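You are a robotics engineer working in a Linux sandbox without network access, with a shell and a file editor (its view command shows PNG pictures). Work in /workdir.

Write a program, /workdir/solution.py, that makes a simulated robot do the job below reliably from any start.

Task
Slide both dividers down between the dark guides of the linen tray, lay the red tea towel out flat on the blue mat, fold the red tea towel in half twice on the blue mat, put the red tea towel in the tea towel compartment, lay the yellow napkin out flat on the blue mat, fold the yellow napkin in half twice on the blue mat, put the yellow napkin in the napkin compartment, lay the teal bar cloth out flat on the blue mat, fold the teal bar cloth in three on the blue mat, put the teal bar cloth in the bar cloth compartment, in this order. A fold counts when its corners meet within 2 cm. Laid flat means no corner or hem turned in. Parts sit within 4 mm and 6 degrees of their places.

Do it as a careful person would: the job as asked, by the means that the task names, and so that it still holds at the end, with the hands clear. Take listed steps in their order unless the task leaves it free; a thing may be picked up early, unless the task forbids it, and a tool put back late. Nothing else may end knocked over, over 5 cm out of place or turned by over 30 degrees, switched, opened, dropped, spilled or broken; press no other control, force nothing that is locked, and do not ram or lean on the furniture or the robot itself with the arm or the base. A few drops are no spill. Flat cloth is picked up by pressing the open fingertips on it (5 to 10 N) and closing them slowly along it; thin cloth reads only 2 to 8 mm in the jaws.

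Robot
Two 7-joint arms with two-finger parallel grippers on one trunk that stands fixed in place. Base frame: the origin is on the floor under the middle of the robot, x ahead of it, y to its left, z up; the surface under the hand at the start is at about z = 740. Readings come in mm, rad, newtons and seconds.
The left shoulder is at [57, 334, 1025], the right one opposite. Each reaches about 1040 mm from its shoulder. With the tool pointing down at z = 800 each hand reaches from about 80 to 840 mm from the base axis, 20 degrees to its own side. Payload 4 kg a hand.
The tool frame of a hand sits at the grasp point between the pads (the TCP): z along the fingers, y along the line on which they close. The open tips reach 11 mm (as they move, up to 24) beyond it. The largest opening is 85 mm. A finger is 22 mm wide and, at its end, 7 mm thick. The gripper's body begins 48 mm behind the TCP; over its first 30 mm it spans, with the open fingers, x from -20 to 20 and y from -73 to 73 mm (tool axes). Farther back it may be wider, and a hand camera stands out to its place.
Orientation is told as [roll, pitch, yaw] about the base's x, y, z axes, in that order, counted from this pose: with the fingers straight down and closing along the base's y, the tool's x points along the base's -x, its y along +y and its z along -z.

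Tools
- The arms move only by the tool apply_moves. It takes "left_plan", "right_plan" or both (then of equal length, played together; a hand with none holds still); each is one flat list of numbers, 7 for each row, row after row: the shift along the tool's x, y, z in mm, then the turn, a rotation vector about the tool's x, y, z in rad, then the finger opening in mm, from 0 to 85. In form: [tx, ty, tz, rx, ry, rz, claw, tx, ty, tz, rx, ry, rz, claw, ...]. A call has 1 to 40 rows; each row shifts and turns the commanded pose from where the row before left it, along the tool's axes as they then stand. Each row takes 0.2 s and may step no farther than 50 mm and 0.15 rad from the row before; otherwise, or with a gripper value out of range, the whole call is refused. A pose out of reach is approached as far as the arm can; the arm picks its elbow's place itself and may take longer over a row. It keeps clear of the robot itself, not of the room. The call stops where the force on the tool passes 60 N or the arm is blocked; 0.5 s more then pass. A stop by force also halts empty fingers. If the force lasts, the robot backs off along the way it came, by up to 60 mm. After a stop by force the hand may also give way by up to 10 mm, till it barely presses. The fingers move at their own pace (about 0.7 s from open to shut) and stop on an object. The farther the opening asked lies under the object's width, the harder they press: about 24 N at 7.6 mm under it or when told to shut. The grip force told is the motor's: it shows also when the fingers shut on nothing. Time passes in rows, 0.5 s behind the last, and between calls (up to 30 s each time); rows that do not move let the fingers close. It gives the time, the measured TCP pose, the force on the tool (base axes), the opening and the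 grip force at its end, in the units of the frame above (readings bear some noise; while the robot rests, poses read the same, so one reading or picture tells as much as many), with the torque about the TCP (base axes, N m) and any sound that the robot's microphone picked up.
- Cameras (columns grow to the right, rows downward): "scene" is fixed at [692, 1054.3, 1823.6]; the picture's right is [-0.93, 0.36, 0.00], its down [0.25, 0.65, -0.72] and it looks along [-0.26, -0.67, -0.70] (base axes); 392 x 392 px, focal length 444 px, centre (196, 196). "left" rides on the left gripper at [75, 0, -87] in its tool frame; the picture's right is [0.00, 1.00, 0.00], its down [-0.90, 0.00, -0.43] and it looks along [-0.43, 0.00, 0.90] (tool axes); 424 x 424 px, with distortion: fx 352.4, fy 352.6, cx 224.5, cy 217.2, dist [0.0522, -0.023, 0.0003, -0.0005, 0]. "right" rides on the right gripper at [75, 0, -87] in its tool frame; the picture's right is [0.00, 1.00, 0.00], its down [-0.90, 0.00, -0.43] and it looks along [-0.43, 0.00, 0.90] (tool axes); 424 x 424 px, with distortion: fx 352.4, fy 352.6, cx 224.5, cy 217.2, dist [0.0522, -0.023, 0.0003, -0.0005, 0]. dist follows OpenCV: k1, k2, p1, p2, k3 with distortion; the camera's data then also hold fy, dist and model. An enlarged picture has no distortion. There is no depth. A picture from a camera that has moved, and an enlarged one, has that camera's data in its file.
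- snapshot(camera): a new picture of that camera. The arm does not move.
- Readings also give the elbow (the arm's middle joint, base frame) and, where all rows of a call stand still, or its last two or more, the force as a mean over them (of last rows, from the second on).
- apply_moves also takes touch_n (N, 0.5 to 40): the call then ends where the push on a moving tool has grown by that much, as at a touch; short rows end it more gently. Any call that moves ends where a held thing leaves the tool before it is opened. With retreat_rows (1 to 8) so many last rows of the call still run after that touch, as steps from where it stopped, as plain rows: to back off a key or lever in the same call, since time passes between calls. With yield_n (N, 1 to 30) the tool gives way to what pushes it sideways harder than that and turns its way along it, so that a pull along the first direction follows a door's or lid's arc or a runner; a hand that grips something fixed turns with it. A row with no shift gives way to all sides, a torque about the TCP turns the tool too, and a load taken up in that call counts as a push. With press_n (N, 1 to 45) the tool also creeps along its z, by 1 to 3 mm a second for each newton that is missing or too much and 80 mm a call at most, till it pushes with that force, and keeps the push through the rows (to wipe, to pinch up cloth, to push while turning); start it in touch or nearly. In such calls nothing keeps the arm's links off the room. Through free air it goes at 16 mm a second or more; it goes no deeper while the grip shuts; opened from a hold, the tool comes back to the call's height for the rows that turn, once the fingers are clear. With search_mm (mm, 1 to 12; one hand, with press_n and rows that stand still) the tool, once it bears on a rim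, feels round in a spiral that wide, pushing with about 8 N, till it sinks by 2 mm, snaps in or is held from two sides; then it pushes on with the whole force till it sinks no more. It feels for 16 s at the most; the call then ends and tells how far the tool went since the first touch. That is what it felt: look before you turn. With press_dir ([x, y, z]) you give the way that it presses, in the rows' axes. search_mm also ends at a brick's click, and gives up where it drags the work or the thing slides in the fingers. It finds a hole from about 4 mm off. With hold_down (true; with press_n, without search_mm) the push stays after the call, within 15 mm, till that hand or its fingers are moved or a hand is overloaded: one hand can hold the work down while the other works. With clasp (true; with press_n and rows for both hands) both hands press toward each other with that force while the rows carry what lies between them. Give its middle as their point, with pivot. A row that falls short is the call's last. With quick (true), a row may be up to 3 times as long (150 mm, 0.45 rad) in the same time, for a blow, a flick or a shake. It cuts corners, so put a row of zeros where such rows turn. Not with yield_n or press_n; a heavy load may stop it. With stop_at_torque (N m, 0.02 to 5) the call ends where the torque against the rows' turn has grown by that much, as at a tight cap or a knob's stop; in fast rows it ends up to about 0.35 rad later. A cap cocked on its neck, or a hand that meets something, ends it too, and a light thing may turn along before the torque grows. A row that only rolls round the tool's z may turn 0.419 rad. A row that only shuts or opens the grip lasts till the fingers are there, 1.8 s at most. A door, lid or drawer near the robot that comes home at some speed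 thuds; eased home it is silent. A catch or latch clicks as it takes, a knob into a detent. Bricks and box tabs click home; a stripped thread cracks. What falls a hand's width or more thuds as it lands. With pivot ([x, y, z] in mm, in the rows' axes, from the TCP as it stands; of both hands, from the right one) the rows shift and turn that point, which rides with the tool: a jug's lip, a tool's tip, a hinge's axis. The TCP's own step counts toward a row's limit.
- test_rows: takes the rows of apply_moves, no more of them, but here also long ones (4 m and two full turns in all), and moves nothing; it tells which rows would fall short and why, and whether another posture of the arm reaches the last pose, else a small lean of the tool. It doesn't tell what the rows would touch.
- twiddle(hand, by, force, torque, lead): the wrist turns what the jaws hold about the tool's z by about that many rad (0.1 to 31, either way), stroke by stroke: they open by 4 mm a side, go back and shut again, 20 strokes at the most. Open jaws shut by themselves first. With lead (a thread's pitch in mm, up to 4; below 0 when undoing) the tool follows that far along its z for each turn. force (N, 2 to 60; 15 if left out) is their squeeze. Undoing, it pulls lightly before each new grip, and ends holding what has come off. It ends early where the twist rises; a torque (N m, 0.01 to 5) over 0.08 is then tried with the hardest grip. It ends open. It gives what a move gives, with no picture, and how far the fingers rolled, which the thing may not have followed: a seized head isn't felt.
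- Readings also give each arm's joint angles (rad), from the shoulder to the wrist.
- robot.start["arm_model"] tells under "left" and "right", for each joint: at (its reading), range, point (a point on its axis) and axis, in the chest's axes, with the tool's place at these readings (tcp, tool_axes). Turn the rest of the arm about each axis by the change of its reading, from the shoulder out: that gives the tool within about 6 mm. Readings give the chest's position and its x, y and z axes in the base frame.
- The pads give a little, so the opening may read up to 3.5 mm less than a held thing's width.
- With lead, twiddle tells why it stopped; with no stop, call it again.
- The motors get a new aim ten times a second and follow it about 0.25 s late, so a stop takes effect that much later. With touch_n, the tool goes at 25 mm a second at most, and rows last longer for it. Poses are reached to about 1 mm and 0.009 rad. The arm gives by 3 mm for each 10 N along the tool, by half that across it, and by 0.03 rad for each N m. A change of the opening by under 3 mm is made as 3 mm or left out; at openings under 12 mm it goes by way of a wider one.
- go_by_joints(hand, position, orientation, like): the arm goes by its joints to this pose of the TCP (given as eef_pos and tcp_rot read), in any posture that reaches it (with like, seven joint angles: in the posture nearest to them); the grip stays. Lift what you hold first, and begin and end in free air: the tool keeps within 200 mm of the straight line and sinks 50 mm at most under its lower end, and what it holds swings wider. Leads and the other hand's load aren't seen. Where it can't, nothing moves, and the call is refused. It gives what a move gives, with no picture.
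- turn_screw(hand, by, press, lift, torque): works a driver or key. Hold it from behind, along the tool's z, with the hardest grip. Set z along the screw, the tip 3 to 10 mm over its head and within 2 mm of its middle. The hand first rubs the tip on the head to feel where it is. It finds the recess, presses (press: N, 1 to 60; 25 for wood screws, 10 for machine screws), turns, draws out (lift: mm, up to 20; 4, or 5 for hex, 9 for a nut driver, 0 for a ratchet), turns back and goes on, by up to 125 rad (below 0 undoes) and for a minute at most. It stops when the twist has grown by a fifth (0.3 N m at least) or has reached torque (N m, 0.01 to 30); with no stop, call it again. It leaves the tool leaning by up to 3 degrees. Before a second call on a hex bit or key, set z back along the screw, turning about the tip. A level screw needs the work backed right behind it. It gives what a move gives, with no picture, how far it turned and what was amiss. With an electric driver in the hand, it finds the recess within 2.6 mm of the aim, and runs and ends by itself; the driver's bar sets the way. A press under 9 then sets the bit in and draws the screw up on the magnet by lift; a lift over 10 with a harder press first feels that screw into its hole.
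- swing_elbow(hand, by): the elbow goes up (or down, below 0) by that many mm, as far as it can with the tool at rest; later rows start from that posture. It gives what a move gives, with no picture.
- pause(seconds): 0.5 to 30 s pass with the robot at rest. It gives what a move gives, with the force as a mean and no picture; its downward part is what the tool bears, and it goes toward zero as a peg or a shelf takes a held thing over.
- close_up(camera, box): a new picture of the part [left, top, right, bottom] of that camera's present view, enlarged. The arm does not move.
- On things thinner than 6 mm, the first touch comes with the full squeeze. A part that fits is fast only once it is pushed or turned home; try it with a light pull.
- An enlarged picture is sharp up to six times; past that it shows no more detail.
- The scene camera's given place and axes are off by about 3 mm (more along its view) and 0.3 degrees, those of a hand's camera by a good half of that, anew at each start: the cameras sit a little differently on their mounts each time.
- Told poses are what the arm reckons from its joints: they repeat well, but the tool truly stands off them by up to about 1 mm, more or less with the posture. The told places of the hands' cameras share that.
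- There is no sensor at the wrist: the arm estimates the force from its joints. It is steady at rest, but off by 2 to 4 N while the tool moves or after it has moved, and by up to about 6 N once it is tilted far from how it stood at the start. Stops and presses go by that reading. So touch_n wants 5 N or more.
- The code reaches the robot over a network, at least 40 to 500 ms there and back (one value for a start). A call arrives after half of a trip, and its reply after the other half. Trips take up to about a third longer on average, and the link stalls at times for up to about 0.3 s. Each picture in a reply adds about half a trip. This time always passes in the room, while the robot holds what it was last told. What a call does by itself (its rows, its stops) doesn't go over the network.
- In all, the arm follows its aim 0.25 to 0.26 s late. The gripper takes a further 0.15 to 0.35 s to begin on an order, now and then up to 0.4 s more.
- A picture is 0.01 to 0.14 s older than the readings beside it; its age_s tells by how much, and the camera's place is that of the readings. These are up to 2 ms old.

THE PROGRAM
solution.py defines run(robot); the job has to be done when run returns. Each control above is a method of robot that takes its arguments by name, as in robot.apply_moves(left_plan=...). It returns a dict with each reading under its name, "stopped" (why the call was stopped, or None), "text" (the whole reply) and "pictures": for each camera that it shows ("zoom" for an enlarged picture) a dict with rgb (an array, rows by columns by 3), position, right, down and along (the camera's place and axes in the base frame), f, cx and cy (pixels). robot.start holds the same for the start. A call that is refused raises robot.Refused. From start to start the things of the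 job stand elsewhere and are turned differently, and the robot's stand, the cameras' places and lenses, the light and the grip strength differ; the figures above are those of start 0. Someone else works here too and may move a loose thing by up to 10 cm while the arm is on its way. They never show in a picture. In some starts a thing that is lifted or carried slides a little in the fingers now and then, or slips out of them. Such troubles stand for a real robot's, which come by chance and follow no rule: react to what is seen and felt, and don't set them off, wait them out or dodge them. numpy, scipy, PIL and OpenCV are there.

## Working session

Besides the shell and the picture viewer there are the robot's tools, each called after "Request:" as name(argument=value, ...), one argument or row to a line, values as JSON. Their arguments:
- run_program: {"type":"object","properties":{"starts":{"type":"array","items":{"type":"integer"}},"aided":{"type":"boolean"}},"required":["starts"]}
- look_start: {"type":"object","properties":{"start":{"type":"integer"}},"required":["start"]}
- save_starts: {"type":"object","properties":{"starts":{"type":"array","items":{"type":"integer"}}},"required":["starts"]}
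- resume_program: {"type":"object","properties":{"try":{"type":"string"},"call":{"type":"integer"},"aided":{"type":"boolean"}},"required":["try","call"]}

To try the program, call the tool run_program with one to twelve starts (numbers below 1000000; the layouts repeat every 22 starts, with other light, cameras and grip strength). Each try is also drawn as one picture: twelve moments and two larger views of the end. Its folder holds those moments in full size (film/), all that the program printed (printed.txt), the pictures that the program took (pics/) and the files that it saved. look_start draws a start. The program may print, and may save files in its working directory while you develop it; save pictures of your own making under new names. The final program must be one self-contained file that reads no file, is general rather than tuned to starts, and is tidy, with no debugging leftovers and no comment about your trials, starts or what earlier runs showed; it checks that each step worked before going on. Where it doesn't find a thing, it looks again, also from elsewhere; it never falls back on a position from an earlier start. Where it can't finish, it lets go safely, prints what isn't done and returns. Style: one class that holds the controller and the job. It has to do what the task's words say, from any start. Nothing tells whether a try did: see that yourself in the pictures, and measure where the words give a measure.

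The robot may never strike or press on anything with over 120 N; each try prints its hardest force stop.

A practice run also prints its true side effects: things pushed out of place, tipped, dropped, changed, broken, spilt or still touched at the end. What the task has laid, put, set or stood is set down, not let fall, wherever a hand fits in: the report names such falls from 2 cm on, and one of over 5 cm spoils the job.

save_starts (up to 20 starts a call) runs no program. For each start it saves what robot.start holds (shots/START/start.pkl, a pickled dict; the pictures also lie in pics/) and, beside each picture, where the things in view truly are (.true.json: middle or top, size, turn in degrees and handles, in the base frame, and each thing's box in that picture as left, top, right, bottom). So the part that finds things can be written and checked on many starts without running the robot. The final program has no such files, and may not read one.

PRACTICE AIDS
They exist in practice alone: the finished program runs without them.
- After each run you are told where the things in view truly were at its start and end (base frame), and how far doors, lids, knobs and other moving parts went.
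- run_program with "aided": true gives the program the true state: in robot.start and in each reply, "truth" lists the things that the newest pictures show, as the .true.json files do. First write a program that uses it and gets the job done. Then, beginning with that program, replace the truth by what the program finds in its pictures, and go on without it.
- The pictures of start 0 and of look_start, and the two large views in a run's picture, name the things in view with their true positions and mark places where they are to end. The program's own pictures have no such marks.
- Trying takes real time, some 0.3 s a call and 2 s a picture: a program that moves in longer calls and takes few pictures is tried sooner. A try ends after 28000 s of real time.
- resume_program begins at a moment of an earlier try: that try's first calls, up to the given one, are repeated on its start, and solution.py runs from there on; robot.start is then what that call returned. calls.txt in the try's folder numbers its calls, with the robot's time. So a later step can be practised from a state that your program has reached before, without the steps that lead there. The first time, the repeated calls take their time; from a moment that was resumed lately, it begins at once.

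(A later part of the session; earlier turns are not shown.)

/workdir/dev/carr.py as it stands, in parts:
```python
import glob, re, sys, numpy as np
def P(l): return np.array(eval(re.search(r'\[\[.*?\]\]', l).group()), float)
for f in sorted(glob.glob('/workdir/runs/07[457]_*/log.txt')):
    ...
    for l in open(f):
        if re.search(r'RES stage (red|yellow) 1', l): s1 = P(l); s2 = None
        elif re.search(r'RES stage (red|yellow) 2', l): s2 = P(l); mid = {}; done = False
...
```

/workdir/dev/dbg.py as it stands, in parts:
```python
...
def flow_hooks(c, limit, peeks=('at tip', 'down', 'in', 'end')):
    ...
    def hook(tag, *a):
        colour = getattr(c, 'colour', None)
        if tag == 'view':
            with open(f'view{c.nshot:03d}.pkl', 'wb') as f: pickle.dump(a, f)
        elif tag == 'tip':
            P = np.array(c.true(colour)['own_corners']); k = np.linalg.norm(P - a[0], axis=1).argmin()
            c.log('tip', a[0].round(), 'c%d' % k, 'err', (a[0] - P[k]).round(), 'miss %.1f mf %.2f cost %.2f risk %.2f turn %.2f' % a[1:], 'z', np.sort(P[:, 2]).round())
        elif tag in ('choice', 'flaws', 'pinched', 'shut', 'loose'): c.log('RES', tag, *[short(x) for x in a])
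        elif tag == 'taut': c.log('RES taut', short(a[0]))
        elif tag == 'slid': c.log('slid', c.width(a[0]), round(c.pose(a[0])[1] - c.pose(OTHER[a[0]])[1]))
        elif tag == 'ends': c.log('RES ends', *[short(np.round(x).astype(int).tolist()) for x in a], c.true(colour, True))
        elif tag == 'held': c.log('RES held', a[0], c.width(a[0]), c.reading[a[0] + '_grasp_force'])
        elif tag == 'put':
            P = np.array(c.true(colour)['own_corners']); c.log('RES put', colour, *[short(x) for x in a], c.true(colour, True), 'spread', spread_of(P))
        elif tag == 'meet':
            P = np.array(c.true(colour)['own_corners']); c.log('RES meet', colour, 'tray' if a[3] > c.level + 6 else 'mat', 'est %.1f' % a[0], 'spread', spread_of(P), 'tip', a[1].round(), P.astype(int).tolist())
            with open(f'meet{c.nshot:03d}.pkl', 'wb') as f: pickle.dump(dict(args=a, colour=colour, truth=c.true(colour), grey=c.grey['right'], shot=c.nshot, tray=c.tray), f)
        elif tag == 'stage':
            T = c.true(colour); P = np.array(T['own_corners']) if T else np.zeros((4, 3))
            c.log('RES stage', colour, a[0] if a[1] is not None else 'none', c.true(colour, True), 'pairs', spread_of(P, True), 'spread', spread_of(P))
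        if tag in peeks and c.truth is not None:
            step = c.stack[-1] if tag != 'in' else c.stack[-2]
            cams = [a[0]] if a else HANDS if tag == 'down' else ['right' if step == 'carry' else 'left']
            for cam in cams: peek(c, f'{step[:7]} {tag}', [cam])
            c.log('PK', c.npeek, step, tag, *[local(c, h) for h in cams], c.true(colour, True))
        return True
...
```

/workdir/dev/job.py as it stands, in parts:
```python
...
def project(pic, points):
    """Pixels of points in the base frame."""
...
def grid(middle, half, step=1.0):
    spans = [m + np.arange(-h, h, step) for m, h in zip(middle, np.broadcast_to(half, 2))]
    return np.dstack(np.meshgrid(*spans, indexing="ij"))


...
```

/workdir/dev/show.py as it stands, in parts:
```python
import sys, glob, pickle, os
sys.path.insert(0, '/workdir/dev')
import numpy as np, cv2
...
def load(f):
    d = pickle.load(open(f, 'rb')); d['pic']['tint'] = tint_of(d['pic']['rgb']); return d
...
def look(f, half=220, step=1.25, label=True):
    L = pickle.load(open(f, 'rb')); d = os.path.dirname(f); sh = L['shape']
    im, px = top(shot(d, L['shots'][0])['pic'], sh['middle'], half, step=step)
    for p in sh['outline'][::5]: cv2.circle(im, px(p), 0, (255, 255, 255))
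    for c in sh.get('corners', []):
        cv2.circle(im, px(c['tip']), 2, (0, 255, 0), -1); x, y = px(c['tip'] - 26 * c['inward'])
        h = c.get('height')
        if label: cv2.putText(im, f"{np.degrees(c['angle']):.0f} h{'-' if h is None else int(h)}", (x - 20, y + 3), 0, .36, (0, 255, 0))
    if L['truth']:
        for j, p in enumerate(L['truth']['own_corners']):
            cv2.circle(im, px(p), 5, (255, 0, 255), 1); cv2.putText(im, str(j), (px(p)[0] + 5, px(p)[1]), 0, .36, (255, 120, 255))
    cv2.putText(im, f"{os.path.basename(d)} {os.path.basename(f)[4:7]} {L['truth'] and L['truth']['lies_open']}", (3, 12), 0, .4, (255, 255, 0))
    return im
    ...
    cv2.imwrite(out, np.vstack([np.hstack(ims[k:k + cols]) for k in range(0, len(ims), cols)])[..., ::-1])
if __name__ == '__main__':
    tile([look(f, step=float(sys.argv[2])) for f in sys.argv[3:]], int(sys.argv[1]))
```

```bash
cd /workdir; dev/sum2.sh 078 168 170 172 174 182 186 | cut -c1-230; for n in 168 169 170 171 172 173 174 175 177 182 186 189; do echo $n $(grep -c '> slide_in' runs/078_start$n/log.txt) $(grep -m1 '> do_cloth' runs/078_start$n/log.txt) $(tail -1 runs/078_start$n/log.txt | cut -c1-18) $(cat runs/078_start$n/printed.txt); done
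```

```text
=== 168

215 yellow: 
  [135/216] air p[1.40] hangl tip? tip! tr LEFT=275 layT 
     [256/430] S0 0.95 [0.75,0.97,0.72,0.98] pairs [262. 262. 268. 271.] spread 387.0 p[2.20,2.20] 
     [269/457] S1 0.5 [14.16,0.65,0.89,11.59][0.88,0.48,1.12] pairs [9. 8. 8. 9.] spread 280.0 p[2.20] held2.2 
     [294/498] S2 0.26 [9.49,0.38,16.34][0.73,0.38,0.85] pairs [3. 8. 8. 3.] spread 13.0 MEET mat est 14.0 spread 13.0 p[10.10] held2.9 PUT [0.23, 0.14, -2.07] spread 11.0 PUT [0.37, 0.46, -1.88] spread 11.0 MEET tray est 13.4 spr
556 teal: 
  [334/560] air p[7.60] hangl tip! MISS tip? tip! tr=247 layT 
     [493/839] S0 1.0 [0.17,0.65,0.39,0.53] pairs [247. 244. 235. 235.] spread 349.0 p[6.50,7.60] 
     [505/859] S1 0.35 [17.82,0.48,0.52,12.94][0.58,0.39,1.20] pairs [81. 84. 84. 81.] spread 262.0 p[17.30,13.00] PUT [0.08, 0.69, 0.62] spread 259.0 PUT [0.07, 1.03, -0.12] spread 259.0 
  [523/895] air p[9.40] hangr tip! tr=247 LEFT layF tip! tr=247 layT 
     [647/1171] S0 1.0 [0.50,0.50,0.52,0.27] pairs [247. 242. 242. 246.] spread 349.0 p[6.10,4.70] 
     [659/1188] S1 0.39 [16.89,0.73,1.00,12.04][1.38,0.59,1.23] pairs [89. 89. 92. 92.] spread 264.0 p[13.70,16.60] PUT [0.70, 0.58, 0.50] spread 253.0 PUT [0.78, 0.87, -0.25] spread 253.0 
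1223 red: 
  [677/1225] air p[2.90] hangl tip! tr=273 tr tr RES time up giveup
=== 170

171 yellow: 
  [101/173] air p[3.20] hangl tip! tr=275 layT 
     [182/353] Snone 0.96 [1.21,1.22,0.48,1.32] pairs [270. 258. 258. 270.] spread 382.0 
  [182/353] air p[2.00] hangl tip! tr=275 layT 
     [248/502] S0 0.97 [0.73,0.42,0.50,0.62] pairs [268. 268. 270. 273.] spread 387.0 p[2.40,2.40] 
     [260/527] S1 0.51 [14.60,0.50,0.50,11.62][0.28,0.37,0.51] pairs [4. 6. 6. 4.] spread 277.0 p[2.00] held2.0 
     [285/575] S2 0.26 [9.65,0.25,16.63][0.41,0.25,0.56] pairs [ 5. 10.  3.  3.] spread 15.0 MEET mat est 17.1 spread 15.0 p[3.20] held3.2 PUT [0.31, 0.18, -0.76] spread 23.0 PUT [0.10, 0.59, -0.00] spread 23.0 MEET tray est 12.5 
640 teal: 
  [325/647] air p[6.40] hangl tip! tr=247 layT 
     [384/794] S0 1.0 [0.09,0.44,0.36,0.45] pairs [242. 242. 248. 243.] spread 349.0 p[5.60,5.20] 
     [396/813] S1 0.34 [18.20,0.50,0.60,12.89][1.38,0.40,0.41] pairs [83. 78. 78. 83.] spread 258.0 p[14.40,17.20] PUT [0.70, 0.30, -0.62] spread 245.0 PUT [0.37, 0.96, 0.63] spread 245.0 
853 red: 
  [414/855] air p[5.20] hangl tip! tr=273 tr=412 layT 
     [484/1064] S0 0.98 [0.46,0.63,0.83,0.55] pairs [277. 277. 269. 269.] spread 499.0 p[2.40,2.80] 
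     [496/1094] S1 0.5 [18.21,1.67,0.75,14.47][0.52,1.04,0.46] pairs [8. 8. 2. 2.] spread 417.0 p[3.20] held2.4 
     [521/1142] S2 0.26 [9.87,1.48,26.18][0.05,1.48,0.76] pairs [9. 7. 3. 3.] spread 12.0 MEET mat est 14.7 spread 12.0 slide 
     [534/1167] S2 0.26 [0.13,0.29,0.87] pairs [9. 8. 3. 3.] spread 13.0 MEET mat est 14.6 spread 13.0 p[4.00] held4.8 PUT [0.02, 0.10, -0.58] spread 24.0 PUT [0.15, 0.24, -0.58] spread 24.0 MEET tray est 27.2 spread 24.0 
  [572/1236] air p[3.20] hangr giveup 
     [625/1322] Snone 0.19 [28.85,1.60,2.35,26.63] pairs [19. 19. 14. 14.] spread 71.0 
  [625/1322] air p[6.00] hangl giveup 
     [682/1414] Snone 0.13 [31.06,1.57,1.40,29.07] pairs [ 5.  5. 34. 34.] spread 74.0 RES time up giveup
=== 172

148 yellow: 
  [98/150] air p[2.50] hangl tip! tr=275 layT 
     [160/288] S0 0.97 [0.36,0.56,0.32,0.41] pairs [272. 271. 271. 275.] spread 390.0 p[2.00,2.00] 
     [172/309] S1 0.5 [14.30,0.32,0.37,11.44][0.69,0.23,0.50] pairs [1. 5. 5. 1.] spread 278.0 LEFT p[0.00] p[1.70] held2.0 
     [204/361] S2 0.26 [9.57,0.81,16.64][0.56,0.81,0.55] pairs [ 1.  2. 12.  1.] spread 16.0 MEET mat est 16.7 spread 16.0 p[4.50] held2.8 PUT [0.37, 0.31, -2.27] spread 15.0 PUT [0.17, 0.41, -2.01] spread 15.0 MEET tray est 17.4 
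420 teal: 
  [244/424] air p[9.20] hangl tip! tr=247 layF tip! tr tr=247 layF tip! tr=247 layT 
     [425/906] S0 1.0 [0.26,0.43,0.38,0.47] pairs [241. 246. 245. 241.] spread 349.0 p[5.90,4.50] 
     [437/925] S1 0.36 [17.96,0.49,0.66,13.12][0.87,0.40,0.15] pairs [77. 77. 78. 78.] spread 253.0 p[16.80,20.70] PUT [0.37, 0.61, -0.13] spread 245.0 PUT [0.34, 0.49, -0.38] spread 245.0 
961 red: 
  [455/963] air p[4.50] hangl tip! tr tr=273 tr=412 layT 
     [544/1262] Snone 0.97 [0.86,1.12,1.09,0.84] pairs [275. 275. 274. 274.] spread 501.0 
  [544/1262] air p[2.00] hangl tip! tr=273 tr LEFT tr RES time up giveup
=== 174

214 yellow: 
  [116/216] air p[2.00] hangl tip! tr=275 layT 
     [179/375] S0 0.99 [0.57,0.47,0.49,0.37] pairs [274. 269. 269. 273.] spread 392.0 p[2.00,2.00] 
     [191/398] S1 0.51 [14.43,1.14,1.33,11.81][0.51,0.85,1.53] pairs [16. 12. 12. 16.] spread 289.0 p[2.00] held2.0 
     [216/447] S2 0.25 [9.62,0.42,16.66][0.47,0.42,0.53] pairs [2. 7. 2. 7.] spread 19.0 MEET mat est 18.2 spread 19.0 p[4.10] held2.8 PUT [0.13, 0.37, -0.88] spread 32.0 PUT [0.22, 0.63, -0.38] spread 32.0 MEET tray est 29.8 spre
  [254/522] air p[6.00] hangr tip! tip? tip! tr=275 layT 
     [412/841] S0 0.97 [0.70,0.57,0.64,0.76] pairs [265. 268. 268. 265.] spread 386.0 p[2.00,2.00] 
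     [424/867] S1 0.5 [14.53,1.00,1.29,11.62][0.37,0.75,0.96] pairs [24. 24.  7.  7.] spread 280.0 p[2.00] held2.0 
     [449/917] S2 0.27 [9.39,0.71,15.58][0.93,0.71,1.61] pairs [24. 10. 10. 16.] spread 36.0 MEET mat est 16.9 spread 36.0 p[3.60] held2.8 PUT [0.27, 0.21, -1.70] spread 23.0 PUT [0.12, 0.42, -1.38] spread 23.0 MEET tray est 31.7 
  [491/1005] air p[3.60] hangr tip? MISS tip? tip? tip! tr=275 layT 
     [726/1486] Snone 0.96 [1.24,0.85,1.14,1.00] pairs [262. 258. 258. 262.] spread 377.0 RES time up giveup
=== 182

151 yellow: 
  [100/152] air p[1.90] hangl tip! tr=275 layT 
     [163/295] S0 0.97 [0.35,0.71,0.24,0.76] pairs [269. 269. 274. 274.] spread 390.0 p[1.60,1.60] 
     [179/340] S1 0.5 [14.20,0.28,0.40,11.45][0.82,0.21,0.62] pairs [2. 7. 7. 2.] spread 277.0 p[1.60] held1.9 
     [204/385] S2 0.27 [9.31,0.41,16.29][1.08,0.41,0.90] pairs [ 3. 11.  1.  1.] spread 15.0 MEET mat est 16.5 spread 15.0 p[3.50] held2.9 PUT [0.41, 0.05, -1.80] spread 20.0 PUT [0.18, 0.14, -1.67] spread 20.0 MEET tray est 27.5 
  [242/447] air p[5.60] hangl tip? tip? tip! tr=275 layT 
     [403/720] S0 0.98 [0.42,0.69,0.67,0.37] pairs [269. 270. 268. 268.] spread 387.0 p[1.60,1.90] 
     [415/740] S1 0.49 [14.40,0.60,0.82,11.51][0.56,0.45,0.37] pairs [6. 3. 3. 6.] spread 273.0 p[8.30] held1.9 
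     [440/783] S2 0.27 [9.38,0.63,15.60][0.95,0.63,1.58] pairs [10.  1.  1. 10.] spread 16.0 MEET mat est 10.4 spread 16.0 p[3.20] held2.9 PUT [0.11, 0.11, -1.55] spread 15.0 PUT [0.18, 0.07, -1.67] spread 15.0 MEET tray est 35.6 
  [478/844] air p[2.90] hangl tip? tip? tip? tip! tr=275 layF giveup 
     [701/1238] Snone 0.36 [19.10,5.38,2.57,12.59] pairs [114. 114.  78.  78.] spread 182.0 
  [701/1238] air p[1.90] hangl tip! tr=275 layT 
     [761/1369] S0 0.97 [0.63,0.66,0.80,0.47] pairs [266. 261. 261. 264.] spread 384.0 p[1.90,1.90] 
     [774/1395] S1 0.49 [14.63,0.82,0.96,11.67][0.23,0.61,0.39] pairs [11. 11.  4.  4.] spread 273.0 p[1.90] held2.4 
     [799/1438] Snone 0.25 [9.86,0.85,15.13][0.02,0.85,2.06] pairs [ 9.  9. 21. 10.] spread 23.0 RES time up giveup
=== 186

277 yellow: 
  [164/279] air p[1.90] hangl tip! tr=275 layT 
     [235/421] S0 0.98 [0.91,0.50,0.42,0.64] pairs [270. 270. 270. 275.] spread 391.0 p[1.90,1.90] 
     [247/448] S1 0.51 [14.70,0.35,0.44,11.70][0.14,0.26,0.41] pairs [4. 9. 9. 4.] spread 280.0 p[1.90] held1.9 
     [272/491] S2 0.26 [9.83,0.22,16.74][0.05,0.22,0.45] pairs [3. 7. 3. 3.] spread 12.0 MEET mat est 14.6 spread 12.0 p[3.50] held2.9 PUT [0.18, 0.13, -1.68] spread 14.0 PUT [0.15, 0.14, -1.25] spread 14.0 MEET tray est 15.0 spre
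555 teal: 
  [312/562] air p[9.10] hangl tip! tr=247 layT 
     [372/703] S0 1.0 [0.24,0.47,0.55,0.31] pairs [248. 240. 240. 246.] spread 352.0 p[9.60,8.80] 
     [384/722] S1 0.39 [16.89,0.50,0.55,11.94][1.38,0.40,1.25] pairs [96. 96. 92. 92.] spread 265.0 p[12.50,16.00] PUT [0.31, 0.43, -0.93] spread 261.0 PUT [0.39, 0.52, 0.00] spread 261.0 
761 red: 
  [402/764] air p[2.40] hangl tip! MISS tip! MISS tip! tr LEFT=273 tr=412 layT 
     [551/1093] Snone 0.71 [11.07,3.13,1.16,14.61] pairs [273. 273. 114. 114.] spread 499.0 
  [551/1093] air p[1.90] hangl tip! tr=273 tr=412 layT 
     [619/1293] Snone 0.97 [1.44,0.70,0.77,1.21] pairs [272. 272. 272. 272.] spread 494.0 
  [619/1293] air p[1.90] hangl tip! tr=273 tr=412 layT 
     [690/1496] Snone 0.94 [2.49,1.32,0.89,1.81] pairs [273. 273. 266. 266.] spread 496.0 RES time up giveup
168 2 [132 215 282] > do_cloth yellow [777 1525 4748]
169 3 [151 285 364] > do_cloth red [696 1483 4747]
170 2 [ 98 171 191] > do_cloth yellow [689 1430 4478]
171 4 [157 271 309] > do_cloth red [637 1316 3838] R
172 2 [ 95 148 170] > do_cloth yellow [638 1582 4760]
173 2 [109 186 214] > do_cloth red [631 1458 4766]
174 2 [113 214 266] > do_cloth yellow [733 1503 4652]
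175 2 [ 91 136 169] > do_cloth red [661 1339 4770]
177 2 [ 92 146 242] > do_cloth red [551 1461 4727]
182 2 [ 97 151 226] > do_cloth yellow [806 1453 4780]
186 3 [161 277 389] > do_cloth yellow [697 1512 4740]
189 2 [ 89 153 223] > do_cloth red [611 1469 4739]
```

```bash
cd /workdir/dev; cat show.py | head -40; cat > m1.py <<'E'
import pickle, glob, re, sys, cv2, numpy as np
sys.path.insert(0, '/workdir/dev'); from job import *
def ortho(run, shot, mid, half=(170, 240), step=1.0, z=744):
    f = glob.glob(f'/workdir/runs/{run}/shot{shot:03d}_*.pkl')[0]; d = pickle.load(open(f, 'rb')); pic = d['pic']
    pl = grid(mid, half, step)[::-1, ::-1]; px = project(pic, np.dstack([pl, np.full(pl.shape[:2], z)])).astype(np.float32) - .5
    return cv2.remap(pic['rgb'], px, None, cv2.INTER_CUBIC)
if __name__ == '__main__':
    ims = []
    for n in (169, 172, 186, 189, 177):
        run = f'078_start{n}'
        for f in sorted(glob.glob(f'/workdir/runs/{run}/look*.pkl')):
            d = pickle.load(open(f, 'rb'))
            if d['colour'] == 'red' and 0.89 < d['truth']['lies_open'] < 0.975:
                im = np.clip(ortho(run, d['shots'][1], d['shape']['middle'], (155, 225)) * 1.25, 0, 255).astype(np.uint8)
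                cv2.putText(im, f"{n} {d['truth']['lies_open']} top{d['truth']['top_z'] - 742}", (5, 14), 0, .5, (255, 255, 255), 1); ims.append(im)
    print(len(ims)); ims += [ims[0] * 0] * (-len(ims) % 3)
    cv2.imwrite('/tmp/m.png', np.vstack([np.hstack(ims[k:k + 3]) for k in range(0, len(ims), 3)])[..., ::-1])
E
python3 m1.py
```

```text
import sys, glob, pickle, os
sys.path.insert(0, '/workdir/dev')
import numpy as np, cv2
import job
from job import *
def load(f):
    d = pickle.load(open(f, 'rb')); d['pic']['tint'] = tint_of(d['pic']['rgb']); return d
def top(pic, middle, half=220, z=744., step=1.0):
    P = grid(middle, half, step)
    u = project(pic, np.dstack([P, np.full(P.shape[:2], z)])).astype(np.float32) - .5
    im = cv2.remap(pic['rgb'], u, None, cv2.INTER_LINEAR)
    im = np.clip(im * 1.35, 0, 255).astype(np.uint8)
    return im, lambda p: (int(round((p[1] - P[0, 0, 1]) / step)), int(round((p[0] - P[0, 0, 0]) / step)))
def shot(d, n): return load(glob.glob(f'{d}/shot{n:03d}_*.pkl')[0])
def look(f, half=220, step=1.25, label=True):
    L = pickle.load(open(f, 'rb')); d = os.path.dirname(f); sh = L['shape']
    im, px = top(shot(d, L['shots'][0])['pic'], sh['middle'], half, step=step)
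    for p in sh['outline'][::5]: cv2.circle(im, px(p), 0, (255, 255, 255))
    for c in sh.get('corners', []):
        cv2.circle(im, px(c['tip']), 2, (0, 255, 0), -1); x, y = px(c['tip'] - 26 * c['inward'])
        h = c.get('height')
        if label: cv2.putText(im, f"{np.degrees(c['angle']):.0f} h{'-' if h is None else int(h)}", (x - 20, y + 3), 0, .36, (0, 255, 0))
    if L['truth']:
        for j, p in enumerate(L['truth']['own_corners']):
            cv2.circle(im, px(p), 5, (255, 0, 255), 1); cv2.putText(im, str(j), (px(p)[0] + 5, px(p)[1]), 0, .36, (255, 120, 255))
    cv2.putText(im, f"{os.path.basename(d)} {os.path.basename(f)[4:7]} {L['truth'] and L['truth']['lies_open']}", (3, 12), 0, .4, (255, 255, 0))
    return im
def tile(ims, cols, out='/workdir/dev/v.png'):
    ims = list(ims); ims += [ims[0] * 0] * (-len(ims) % cols)
    cv2.imwrite(out, np.vstack([np.hstack(ims[k:k + cols]) for k in range(0, len(ims), cols)])[..., ::-1])
if __name__ == '__main__':
    tile([look(f, step=float(sys.argv[2])) for f in sys.argv[3:]], int(sys.argv[1]))
10
```

View /tmp/m.png

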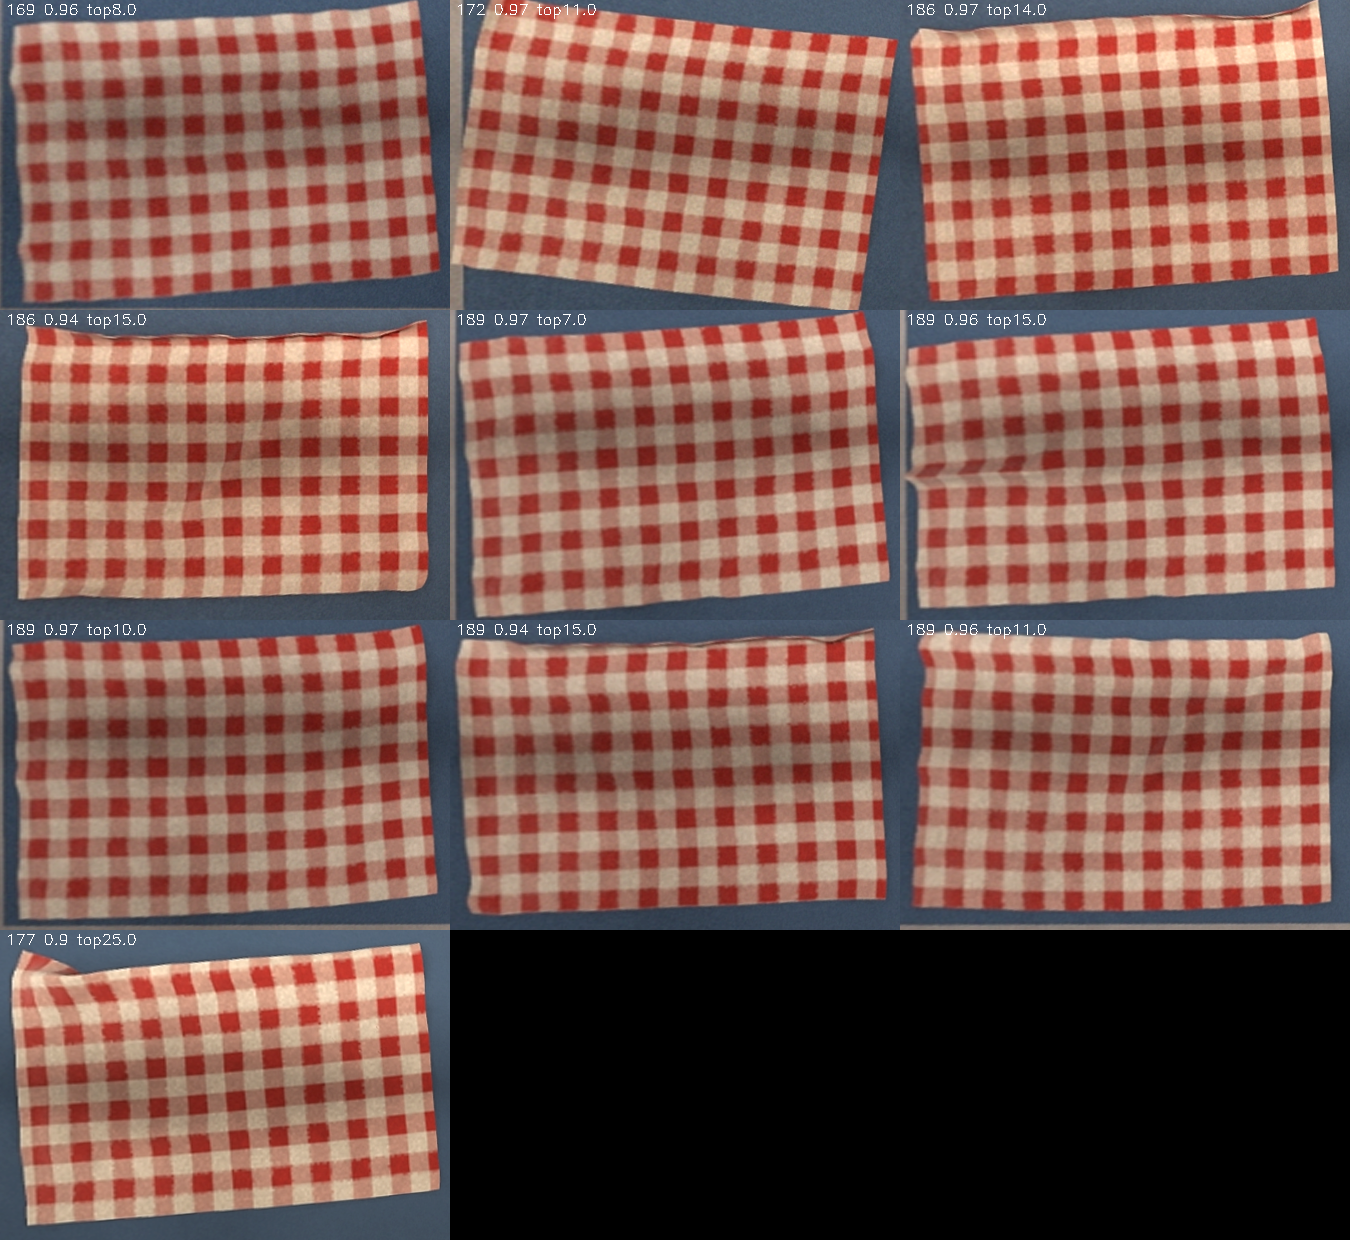

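```bash
cd /workdir/dev; cat > m2.py <<'E'
from m1 import *
ims = []
def P(l): return np.array(eval(re.search(r'\[\[.*?\]\]', l[l.index('(0.'):]).group()), float)
for f in sorted(glob.glob('/workdir/runs/07[4578]_*/log.txt')):
    run = f.split('/')[3]; s1 = end = None
    for l in open(f):
        if re.search(r'RES stage (red|yellow) 1', l): s1 = P(l); end = ends = None; col = l.split('stage ')[1].split()[0]
        elif s1 is not None and 'RES ends' in l: ends = P(l)
        elif s1 is not None and 'PK' in l and 'fold_end_over end' in l: end = P(l); pk = int(l.split('PK ')[1].split()[0])
        elif s1 is not None and end is not None and 'RES stage' in l:
            q = P(l); order = np.argsort(s1[:, 1])
            lo = sorted(order[:2], key=lambda k: s1[k, 2]); hi = sorted(order[2:], key=lambda k: -s1[k, 2]); L = lo + hi
            rel = lambda A: ' '.join('%3d,%3d,%2d' % (*(A[k] - A[L[0]])[:2], A[k, 2] - 742) for k in L[1:])
            sp = np.linalg.norm(q[:, None, :2] - q[None, :, :2], axis=2).max()
            print(run[:3], run[9:], col[0], 'left pair %3d,%3d' % tuple((s1[L[3]] - s1[L[2]])[:2]), 'scooped %3d,%3d' % tuple((ends[L[3]] - ends[L[2]])[:2]), '| end', rel(end), '| after', rel(q), '%d' % sp)
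            if col == 'red' and run[:3] in ('077', '078'):
                im = cv2.imread(f'/workdir/runs/{run}/peek{pk:02d}.png'); cv2.putText(im, f'{run[9:]} {sp:.0f}', (5, 45), 0, .7, (255, 255, 255), 2); ims.append(cv2.resize(im, (330, 330)))
            s1 = None
ims += [ims[0] * 0] * (-len(ims) % 4)
cv2.imwrite('/tmp/m.png', np.vstack([np.hstack(ims[k:k + 4]) for k in range(0, len(ims), 4)]))
E
python3 m2.py | sort -k3,3
```

```text
074 120 r left pair   2,  1 scooped -13, -1 | end  -1, -5, 3   2,  6,16 -25, 19,12 | after  -1, -5, 3  -2,  1, 4 -25, 17, 2 32
074 120 r left pair   7,  2 scooped  -2, -2 | end  -3, -5, 4  -9, 22,37 -13, 22,38 | after  -3, -5, 3  -2, -4, 4  -8,  0, 5 8
074 124 r left pair   2, -1 scooped   1, 10 | end  -4, -5, 3  -4,  8,36  -6, 33,42 | after  -4, -5, 3  -2,-11, 5  -2, -8, 7 11
074 130 r left pair   3, -1 scooped  -6,  9 | end  -3,  0, 2  -7,174, 8 -25, 31, 7 | after  -3,  0, 2  -7,174, 7 -27, 35, 2 174
075 132 r left pair   2, -4 scooped  -1, -4 | end  -2,  4, 1  -6,  7,40  -6, 11,36 | after  -3,  3, 2  -6, -8, 2  -9, -1, 5 11
075 133 r left pair   1, -5 scooped   3, -5 | end -26,  2, 1 -32,  9,34 -33, 23,33 | after -27,  3, 1 -33,  0, 2 -35, 10,18 36
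075 138 r left pair   2, -4 scooped  -4,  5 | end   1,  5, 3   4, 19,36  -2, 19,37 | after   0,  5, 4   9, -5, 3  -4,  7, 3 17
075 140 r left pair   2, -5 scooped   2, -4 | end  -2, -2, 2  -8, 10,32  -7, 21,32 | after  -3, -2, 3  -7, -2, 4  -8,  6, 6 10
075 141 r left pair   3, -1 scooped   1, 39 | end  -4, -4, 2  -4,  6,13 -15, 18,16 | after  -4, -3, 2  -7,  4, 6 -14, 14, 6 19
077 158 r left pair   0, -6 scooped  -9, -1 | end  -3,  0, 5  -6, 20,22 -14, 20,21 | after  -3,  0, 3  -1,  6, 5 -13, 16, 6 20
077 161 r left pair   3, -2 scooped -13, -7 | end  -3, -2, 4  -5, 13,26 -21, 21,20 | after  -3, -2, 4  -4,  4, 7 -19, 17, 3 25
077 163 r left pair   4, -2 scooped   2, -2 | end  -5, -1, 2 -13,  9,35 -12, 27,45 | after  -5, -1, 2 -15, -1, 3 -15,  4, 5 15
077 165 r left pair   3, -2 scooped  -1,  5 | end  -1,  1, 9  -8,  5,19 -12, 12,25 | after  -3,  1, 2  -9,  3, 3 -13,  9, 6 15
078 169 r left pair   2,  1 scooped   3,  3 | end  -2, -3, 3  -6, 12,38  -8, 36,45 | after  -2, -3, 2  -8, -4, 4  -8, -2, 6 8
078 170 r left pair   3, -7 scooped   4,-10 | end   2,  2, 3  -7, 14,46  -2, 20,37 | after   2,  2, 2  -8, -5,12  -4,  6,12 12
078 171 r left pair   0,  5 scooped   1, 14 | end  -1,-10, 3  -3,  1,32 -10,  9,35 | after  -1,-10, 2  -3,-13, 4  -7,-11, 5 13
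078 173 r left pair   4, -2 scooped -10, -4 | end  -3, -5, 2  -5, 10,32 -17, 25,38 | after  -3, -5, 3  -7,  2, 4 -18, 12, 5 22
078 175 r left pair   1, -8 scooped   1, -6 | end -10,  3, 1 -14,  5,40 -15, 23,44 | after -10,  3, 1 -16, -8, 1 -17,  2, 5 17
078 175 r left pair   2, -1 scooped -11,  1 | end  -5, -4, 3   7, 13, 5 -22, 20,11 | after  -5, -4, 3   2, 12, 5 -21, 19, 1 28
078 177 r left pair   2, -1 scooped -18,  4 | end  -2, -6, 3  -6,  6,16 -22, 15,10 | after  -3, -5, 3  -6,  3, 4 -22, 14, 4 26
074 121 y left pair  -2, -9 scooped   0, -5 | end  -4, -7, 2  -8, 15,31  -4, 10,17 | after  -3, -7, 1  -6,  5, 4  -5,  6, 3 13
074 123 y left pair   4,-10 scooped  -8, -8 | end  -1,  3, 2   6, 13,33  -3, 21,28 | after  -1,  3, 2   7, -3, 3  -2, 10, 3 15
074 125 y left pair  -1,  6 scooped   2,  6 | end  -2,  2, 1  -1, 10,26   3,  3,30 | after  -2,  2, 1  -2,  1, 4   2, -8, 1 10
074 127 y left pair  -5,  7 scooped  -2,  7 | end  -1,  4, 4   1, 17,30  -2, 13,36 | after  -1,  4, 2  -1,  3, 5   0, -8, 1 12
074 129 y left pair   5,  1 scooped  -3, 10 | end   7,  4, 1  -5, 20,24 -14, 23,28 | after   7,  4, 1  -4, 10, 2 -13, 18, 2 24
074 129 y left pair  -9, 10 scooped  -7,  8 | end  38, 31, 1 -56,168, 1  -4, 22, 8 | after  38, 31, 1 -55,176, 1   4, 20, 2 184
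074 131 y left pair   2, -5 scooped   1, -3 | end  -2,  3, 3   2,  2,30  -1, 11,25 | after  -2,  3, 2   1, -8, 1  -3,  3, 6 11
074 131 y left pair   7,  8 scooped  -8,  1 | end   0,  5, 1  -1, 20,35  -9, 19,40 | after   1,  5, 1   4, -4, 5  -8,  0, 2 12
075 133 y left pair   2, -3 scooped   6, -2 | end   1,  1, 1   1, 18,43   6, 24,46 | after   1,  2, 1   0,  1, 3   3,  7, 4 7
075 135 y left pair   5, -8 scooped   2, -9 | end  -6,  5, 9  -5,  6,21  -8, 19,19 | after  -7,  4, 1  -4,  1, 2  -7, 14, 5 15
075 137 y left pair   1, -6 scooped  -3,  3 | end  -1,  3, 4  -3,  6,28 -12, 21,38 | after  -1,  3, 2  -2, -3, 2 -12,  9, 6 15
075 137 y left pair  -4,  9 scooped  -2,  8 | end  -1, -1, 2  -6, 22,31  -7, 10,33 | after  -1, -1, 2  -9, 12, 4  -8, -1, 2 15
075 139 y left pair  -7, 11 scooped  -8, 12 | end  -6,  7, 1  -9, 26,18 -11, 10,21 | after  -7,  7, 1 -10, 23, 2 -12,  6, 1 25
075 141 y left pair   3,  3 scooped -13,  3 | end  -2, -2, 8   6,  6,27 -11, 18,31 | after  -2, -4, 2   6, -6, 2  -8,  0, 4 15
077 157 y left pair   2, -4 scooped  -1,  0 | end   0,  1, 1   0, 17,35  -2, 20,40 | after   0,  1, 1  -4,  6, 2  -5, 11, 3 12
077 157 y left pair  -5,  9 scooped  -2,  9 | end  -8,  6, 1 -11, 22,32  -9,  4,32 | after  -8,  6, 1 -13, 12, 2 -12, -6, 1 18
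077 159 y left pair   0,  4 scooped -11,  2 | end   0, -9, 2  13,118, 9 -23, 18, 8 | after   0, -9, 2  13,119, 9 -22, 19, 1 128
077 159 y left pair -21,  4 scooped -20,  8 | end   0,  1, 2  21, 13,15  -9, 16,23 | after   0,  0, 3  15,  8, 3  -8,  9, 1 23
077 162 y left pair   4, -8 scooped   4, -2 | end  -6,  9, 7 -12,  9,21  -7, 18,25 | after  -6,  8, 2 -12,  3, 4  -9, 11,12 14
077 162 y left pair  10,  6 scooped   3,  4 | end   5,  7, 1  -4, 13,13  -5, 20,31 | after   5,  7, 1  -6, 12, 5  -5, 11, 7 13
077 166 y left pair   6,  4 scooped   2,  4 | end   1,  6, 1  -2, 10,16  -5, 19,32 | after   1,  6, 1  -5,  9, 3  -5,  9, 6 10
078 168 y left pair   8,  5 scooped   1,  3 | end   1,  8, 1  -7,  8,13 -11, 15,22 | after   1,  8, 1  -8,  6, 3  -9,  9, 4 12
078 170 y left pair  -1,  6 scooped   1,  5 | end  -2,  4, 6  -3, 19,21   4,  7,14 | after  -3,  4, 3  -6, 14, 5   0,  5, 4 15
078 171 y left pair  -3,  8 scooped  -2,  9 | end  -6,  8, 1  -8, 18,34  -4,  3,34 | after  -6,  8, 1  -8,  8, 4  -7, -6, 1 14
078 172 y left pair   2, -5 scooped   8, -4 | end  -1,  1, 1   5, -5,30   9,  9,32 | after  -1,  1, 1   3,-14, 2   1, -2, 5 15
078 174 y left pair   1, 12 scooped   4, 13 | end  -9, 12, 1  -5, 21,16  -2,  9,29 | after  -9, 12, 1  -6, 18, 3  -2,  0, 3 18
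078 174 y left pair  -2,  7 scooped  -5,  9 | end -24,  5, 1 -30, 25,25 -35, 16,29 | after -24,  4, 1 -30, 19, 4 -34,  3, 3 35
078 182 y left pair   4, -6 scooped  -1, -7 | end  -2,  2, 4  -3,  7,18  -7, 17,19 | after  -2,  2, 1  -3,  3, 2  -8, 13, 4 15
078 182 y left pair   5, -3 scooped   1, -4 | end  -1,  4, 2  -8,  3,25 -11, 22,33 | after  -1,  1, 1 -13, -1,11 -13,  9,18 15
078 182 y left pair  -1,  4 scooped -25, 33 | end  -3, -9,12   0, 10,10 -19, -2,10 | after  -3, -8,12  -5,  9,10 -23, -1, 5 23
078 186 y left pair   5, -8 scooped   2, -7 | end  -1,  5, 6  -1,  8,28   0, 25,27 | after  -1,  3, 2  -2, -2, 3  -3, 10, 6 12
```

View /tmp/m.png

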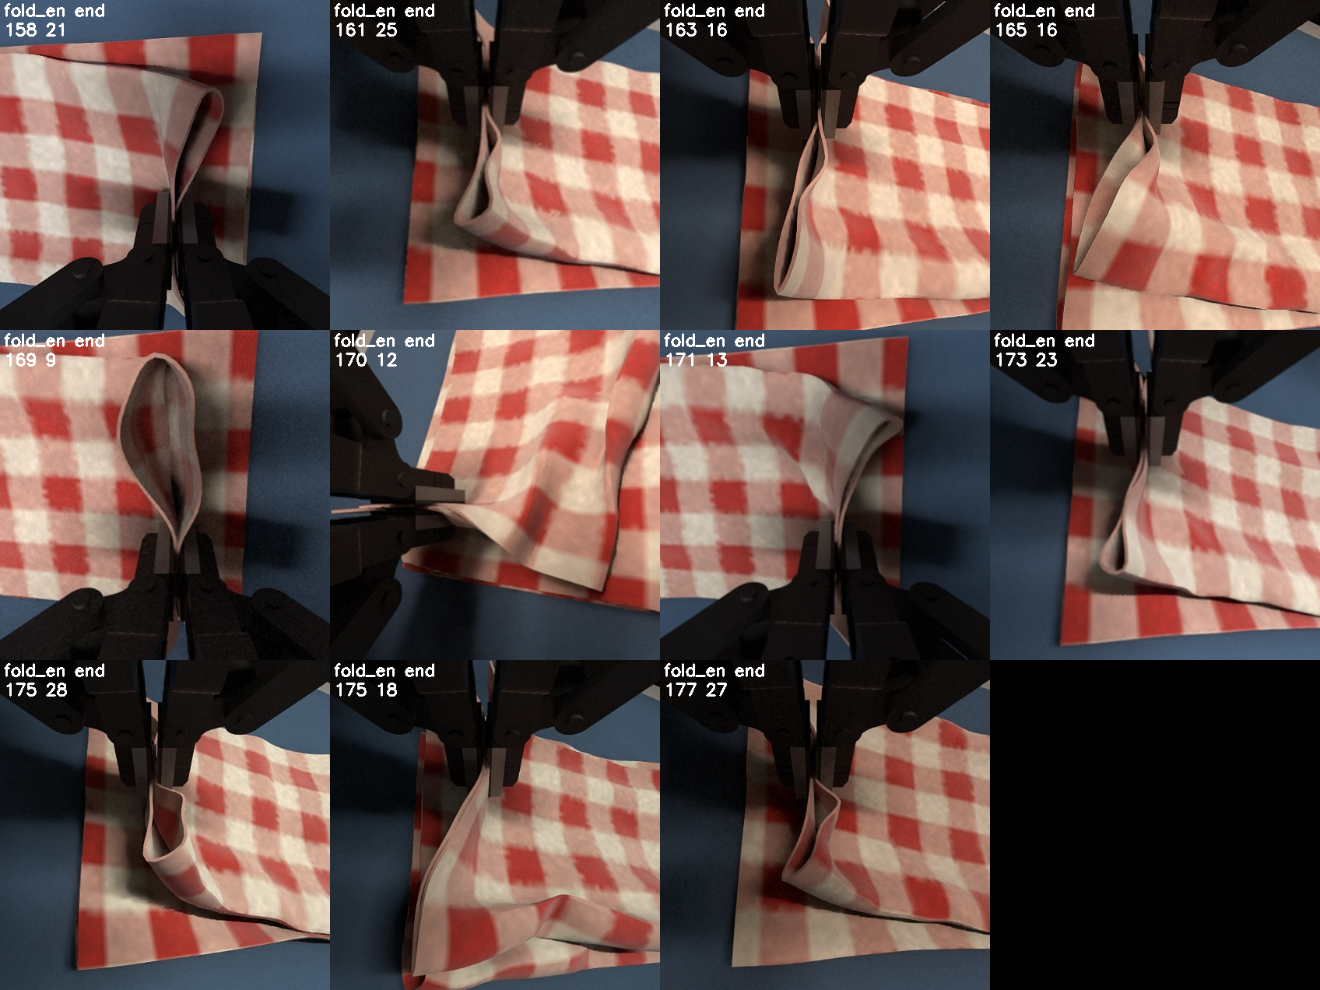

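```bash
cd /workdir/dev; cat > m3.py <<'E'
import glob, re, numpy as np
def P(l): return np.array(eval(re.search(r'\[\[.*?\]\]', l[l.index('(0.'):]).group()), float)
for f in sorted(glob.glob('/workdir/runs/07[4578]_*/log.txt')):
    run = f.split('/')[3]; s1 = None
    for l in open(f):
        if re.search(r'RES stage (red|yellow) 1', l):
            s1 = P(l); col = l.split('stage ')[1].split()[0]; hi = sorted(np.argsort(s1[:, 1])[2:], key=lambda k: s1[k, 2]); out = []
        elif s1 is None: continue
        elif 'RES pinched' in l: out.append('p' + l.split('pinched ')[1].strip())
        elif 'RES shut' in l: out.append('s' + l.split('shut ')[1].strip())
        elif 'PK 0 scoop' in l or 'RES ends' in l:
            q = P(l); out.append((l.split('scoop ')[1].split()[0] if 'PK' in l else 'ends') + ' ' + '/'.join('%d,%d,%d' % tuple(q[k] - s1[k]) for k in hi))
            if 'ends' in l:
                if col == 'red' or abs((q - s1)[hi[0], 0] - (q - s1)[hi[1], 0]) > 9: print(run[:3], run[9:], col[0], ' '.join(out))
                s1 = None
E
python3 m3.py | sort -k3,3; sed -i 's/07\[457\]/078/' carr.py; python3 carr.py | cut -c1-60,68-200
```

```text
074 120 r p[10.10] ends -36,-19,1/-21,-17,4
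074 120 r p[2.70] ends -7,-10,21/2,-6,21
074 124 r p[2.70] ends -11,1,10/-10,-10,27
074 130 r p[8.00] ends -27,-13,5/-18,-23,8
075 132 r s[3.50] shut -6,0,0/-6,0,0 p[3.20] raised 4,5,0/5,5,0 pinned -8,3,0/-7,4,0 held -13,-1,7/-10,0,9 ends -13,-1,5/-10,-1,9
075 133 r s[3.90] shut -3,0,0/-3,-1,0 p[3.90] raised 4,4,0/5,4,0 pinned -8,0,0/-8,0,1 held -12,-5,0/-14,-5,9 ends -12,-5,0/-14,-5,9
075 138 r s[5.30] shut 6,6,-1/6,7,0 p[2.40] raised 6,10,-1/5,10,-1 pinned 0,6,2/5,-2,0 held -7,5,3/-1,-4,6 ends -7,5,3/-1,-4,6
075 140 r s[2.50] shut 7,9,0/8,8,1 p[2.50] raised -21,2,0/-21,1,1 pinned -23,1,0/-23,0,1 held -27,-3,1/-27,-4,5 ends -27,-3,1/-27,-4,5
075 141 r s[8.80] shut -4,1,0/-4,0,0 p[8.80] raised -21,-4,0/-13,-2,0 pinned -8,6,0/-2,8,1 held -3,6,2/-1,-34,38 ends -3,6,2/-1,-34,38
077 158 r s[8.10] shut -9,0,0/-9,-1,0 p[7.60] raised -2,2,0/1,2,0 pinned -16,-2,0/-12,-3,0 held -25,-6,3/-16,-11,5 ends -25,-6,3/-16,-11,5
077 161 r s[10.40] shut -10,-5,0/-10,-5,0 p[10.00] raised -12,-3,0/-3,-1,0 pinned -16,-3,0/-7,-1,0 held -29,-13,1/-14,-8,4 ends -29,-13,1/-13,-8,4
077 163 r s[2.80] shut -3,0,0/-2,0,0 p[2.80] raised 7,8,0/8,8,0 pinned -1,8,2/0,8,2 held -8,1,7/-6,1,8 ends -8,1,7/-6,1,8
077 165 r s[3.20] shut 0,4,0/0,5,0 p[2.40] raised 14,7,0/17,8,0 pinned 3,5,0/4,6,0 held -11,-12,2/-7,-19,8 ends -11,-12,2/-7,-19,8
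078 169 r s[9.60] p[2.90] ends -6,4,9/-7,2,14
078 170 r s[3.60] p[3.20] ends 13,-4,16/12,-1,23
078 171 r s[8.40] p[7.90] ends -7,1,6/-8,-8,22
078 173 r s[9.20] p[8.10] ends -19,-3,4/-5,-1,3
078 175 r s[2.90] p[2.90] ends -3,5,5/-3,3,8
078 175 r s[4.00] p[2.50] ends -32,-24,0/-19,-26,1
078 177 r s[9.60] p[9.60] ends -25,-6,0/-5,-11,23
074 123 y p[8.80] ends -25,-7,5/-13,-9,11
074 131 y p[2.00] ends -10,0,11/-25,-7,11
075 141 y s[7.10] shut -15,-2,0/-11,-2,1 p[2.00] raised -17,-1,0/-4,2,1 pinned -27,-2,0/-9,-2,1 held -26,-4,0/-10,-4,6 ends -26,-4,0/-10,-4,6
077 159 y s[2.40] shut -11,-2,0/-10,-2,0 p[1.90] raised -2,4,0/5,4,0 pinned -10,3,0/0,5,0 held -25,-13,0/-14,-11,6 ends -25,-13,0/-14,-11,6
078 182 y s[6.40] p[1.90] ends -8,-2,7/16,-31,18
078 168 y | mat   1,  8  -8,  6  -9,  9 | held  | end   1, 1 8  -2, 10 | tray   3, 11  -6,  9   3, 10 z [1 1 4 4] 12>11 2.9 23.8
078 169 r | mat  -2, -3  -8, -4  -8, -1 | held  | end  -5,  -2   6,  2 | tray   4,-10   9,-10  18, -9 z [1 2 4 7] 8>20 4.5 24.5
078 170 y | mat  -3,  4  -6, 14   0,  5 | held  | end   1,  26  -4, 14 | tray  -1,  2   1, 23  -3, 12 z [1 3 4 2] 15>23 3.2 21.4
078 170 r | mat   2,  2  -8, -4  -4,  8 | held  | end  -2,   6   0, 23 | tray  -2,  2  -3,  1   2, 24 z [ 1  1 10  7] 12>24 4.8 22.2
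078 171 r | mat  -1,-10  -4,-13  -7,-11 | held  | end  -3, - 0 -10,  3 | tray   0,-11   0,-10  -3, -6 z [1 2 4 5] 13>11 4.1 32.2
078 171 y | mat  -6,  8  -8,  8  -7, -6 | held  | end  -5,  12  -4, -1 | tray  -6,  8   9, 11  -4, -1 z [1 1 5 3] 14>17 3.1 32.1
078 172 y | mat  -1,  1   3,-14   1, -2 | held  | end  -2,  11  -3,  4 | tray  -2,  4   0, -9  -3,  6 z [ 3  2  6 11] 15>15 2.8 34.8
078 174 y | mat  -9, 12  -6, 18  -2,  0 | held  | end  -3,   5  15,-16 | tray  -3,  3  14,  2  18,-21 z [1 1 4 1] 18>31 2.8 31.0
078 174 y | mat -24,  4 -30, 19 -34,  3 | held  | end -21, -17 -24, -5 | tray -17, -3 -14, 14 -18, -9 z [ 1  1 14  2] 35>23 2.8 31.2
078 175 r | mat -11,  3 -16, -8 -18,  2 | held  | end -11, --2 -20, 12 | tray -12,  4 -13,  0 -17, 18 z [1 1 3 5] 18>24 3.6 38.2
078 182 y | mat  -2,  2  -3,  3  -8, 13 | held  | end  -4, 110  -5, 19 | tray  -4,  8  -4,  7  -5, 19 z [ 5 11 12 10] 15>19 2.9 42.6
078 182 y | mat  -1,  1 -13, -1 -13,  9 | held  | end -13, 1 7 -21, 20 | tray   0, 15  -9,  4   4, 12 z [ 1  1 22 24] 15>15 2.9 43.5
078 186 y | mat  -1,  3  -2, -2  -3, 10 | held  | end  -3,   0   8,  9 | tray  -2,  2  -2, -3  10,  4 z [1 1 2 6] 12>13 2.9 39.3
```

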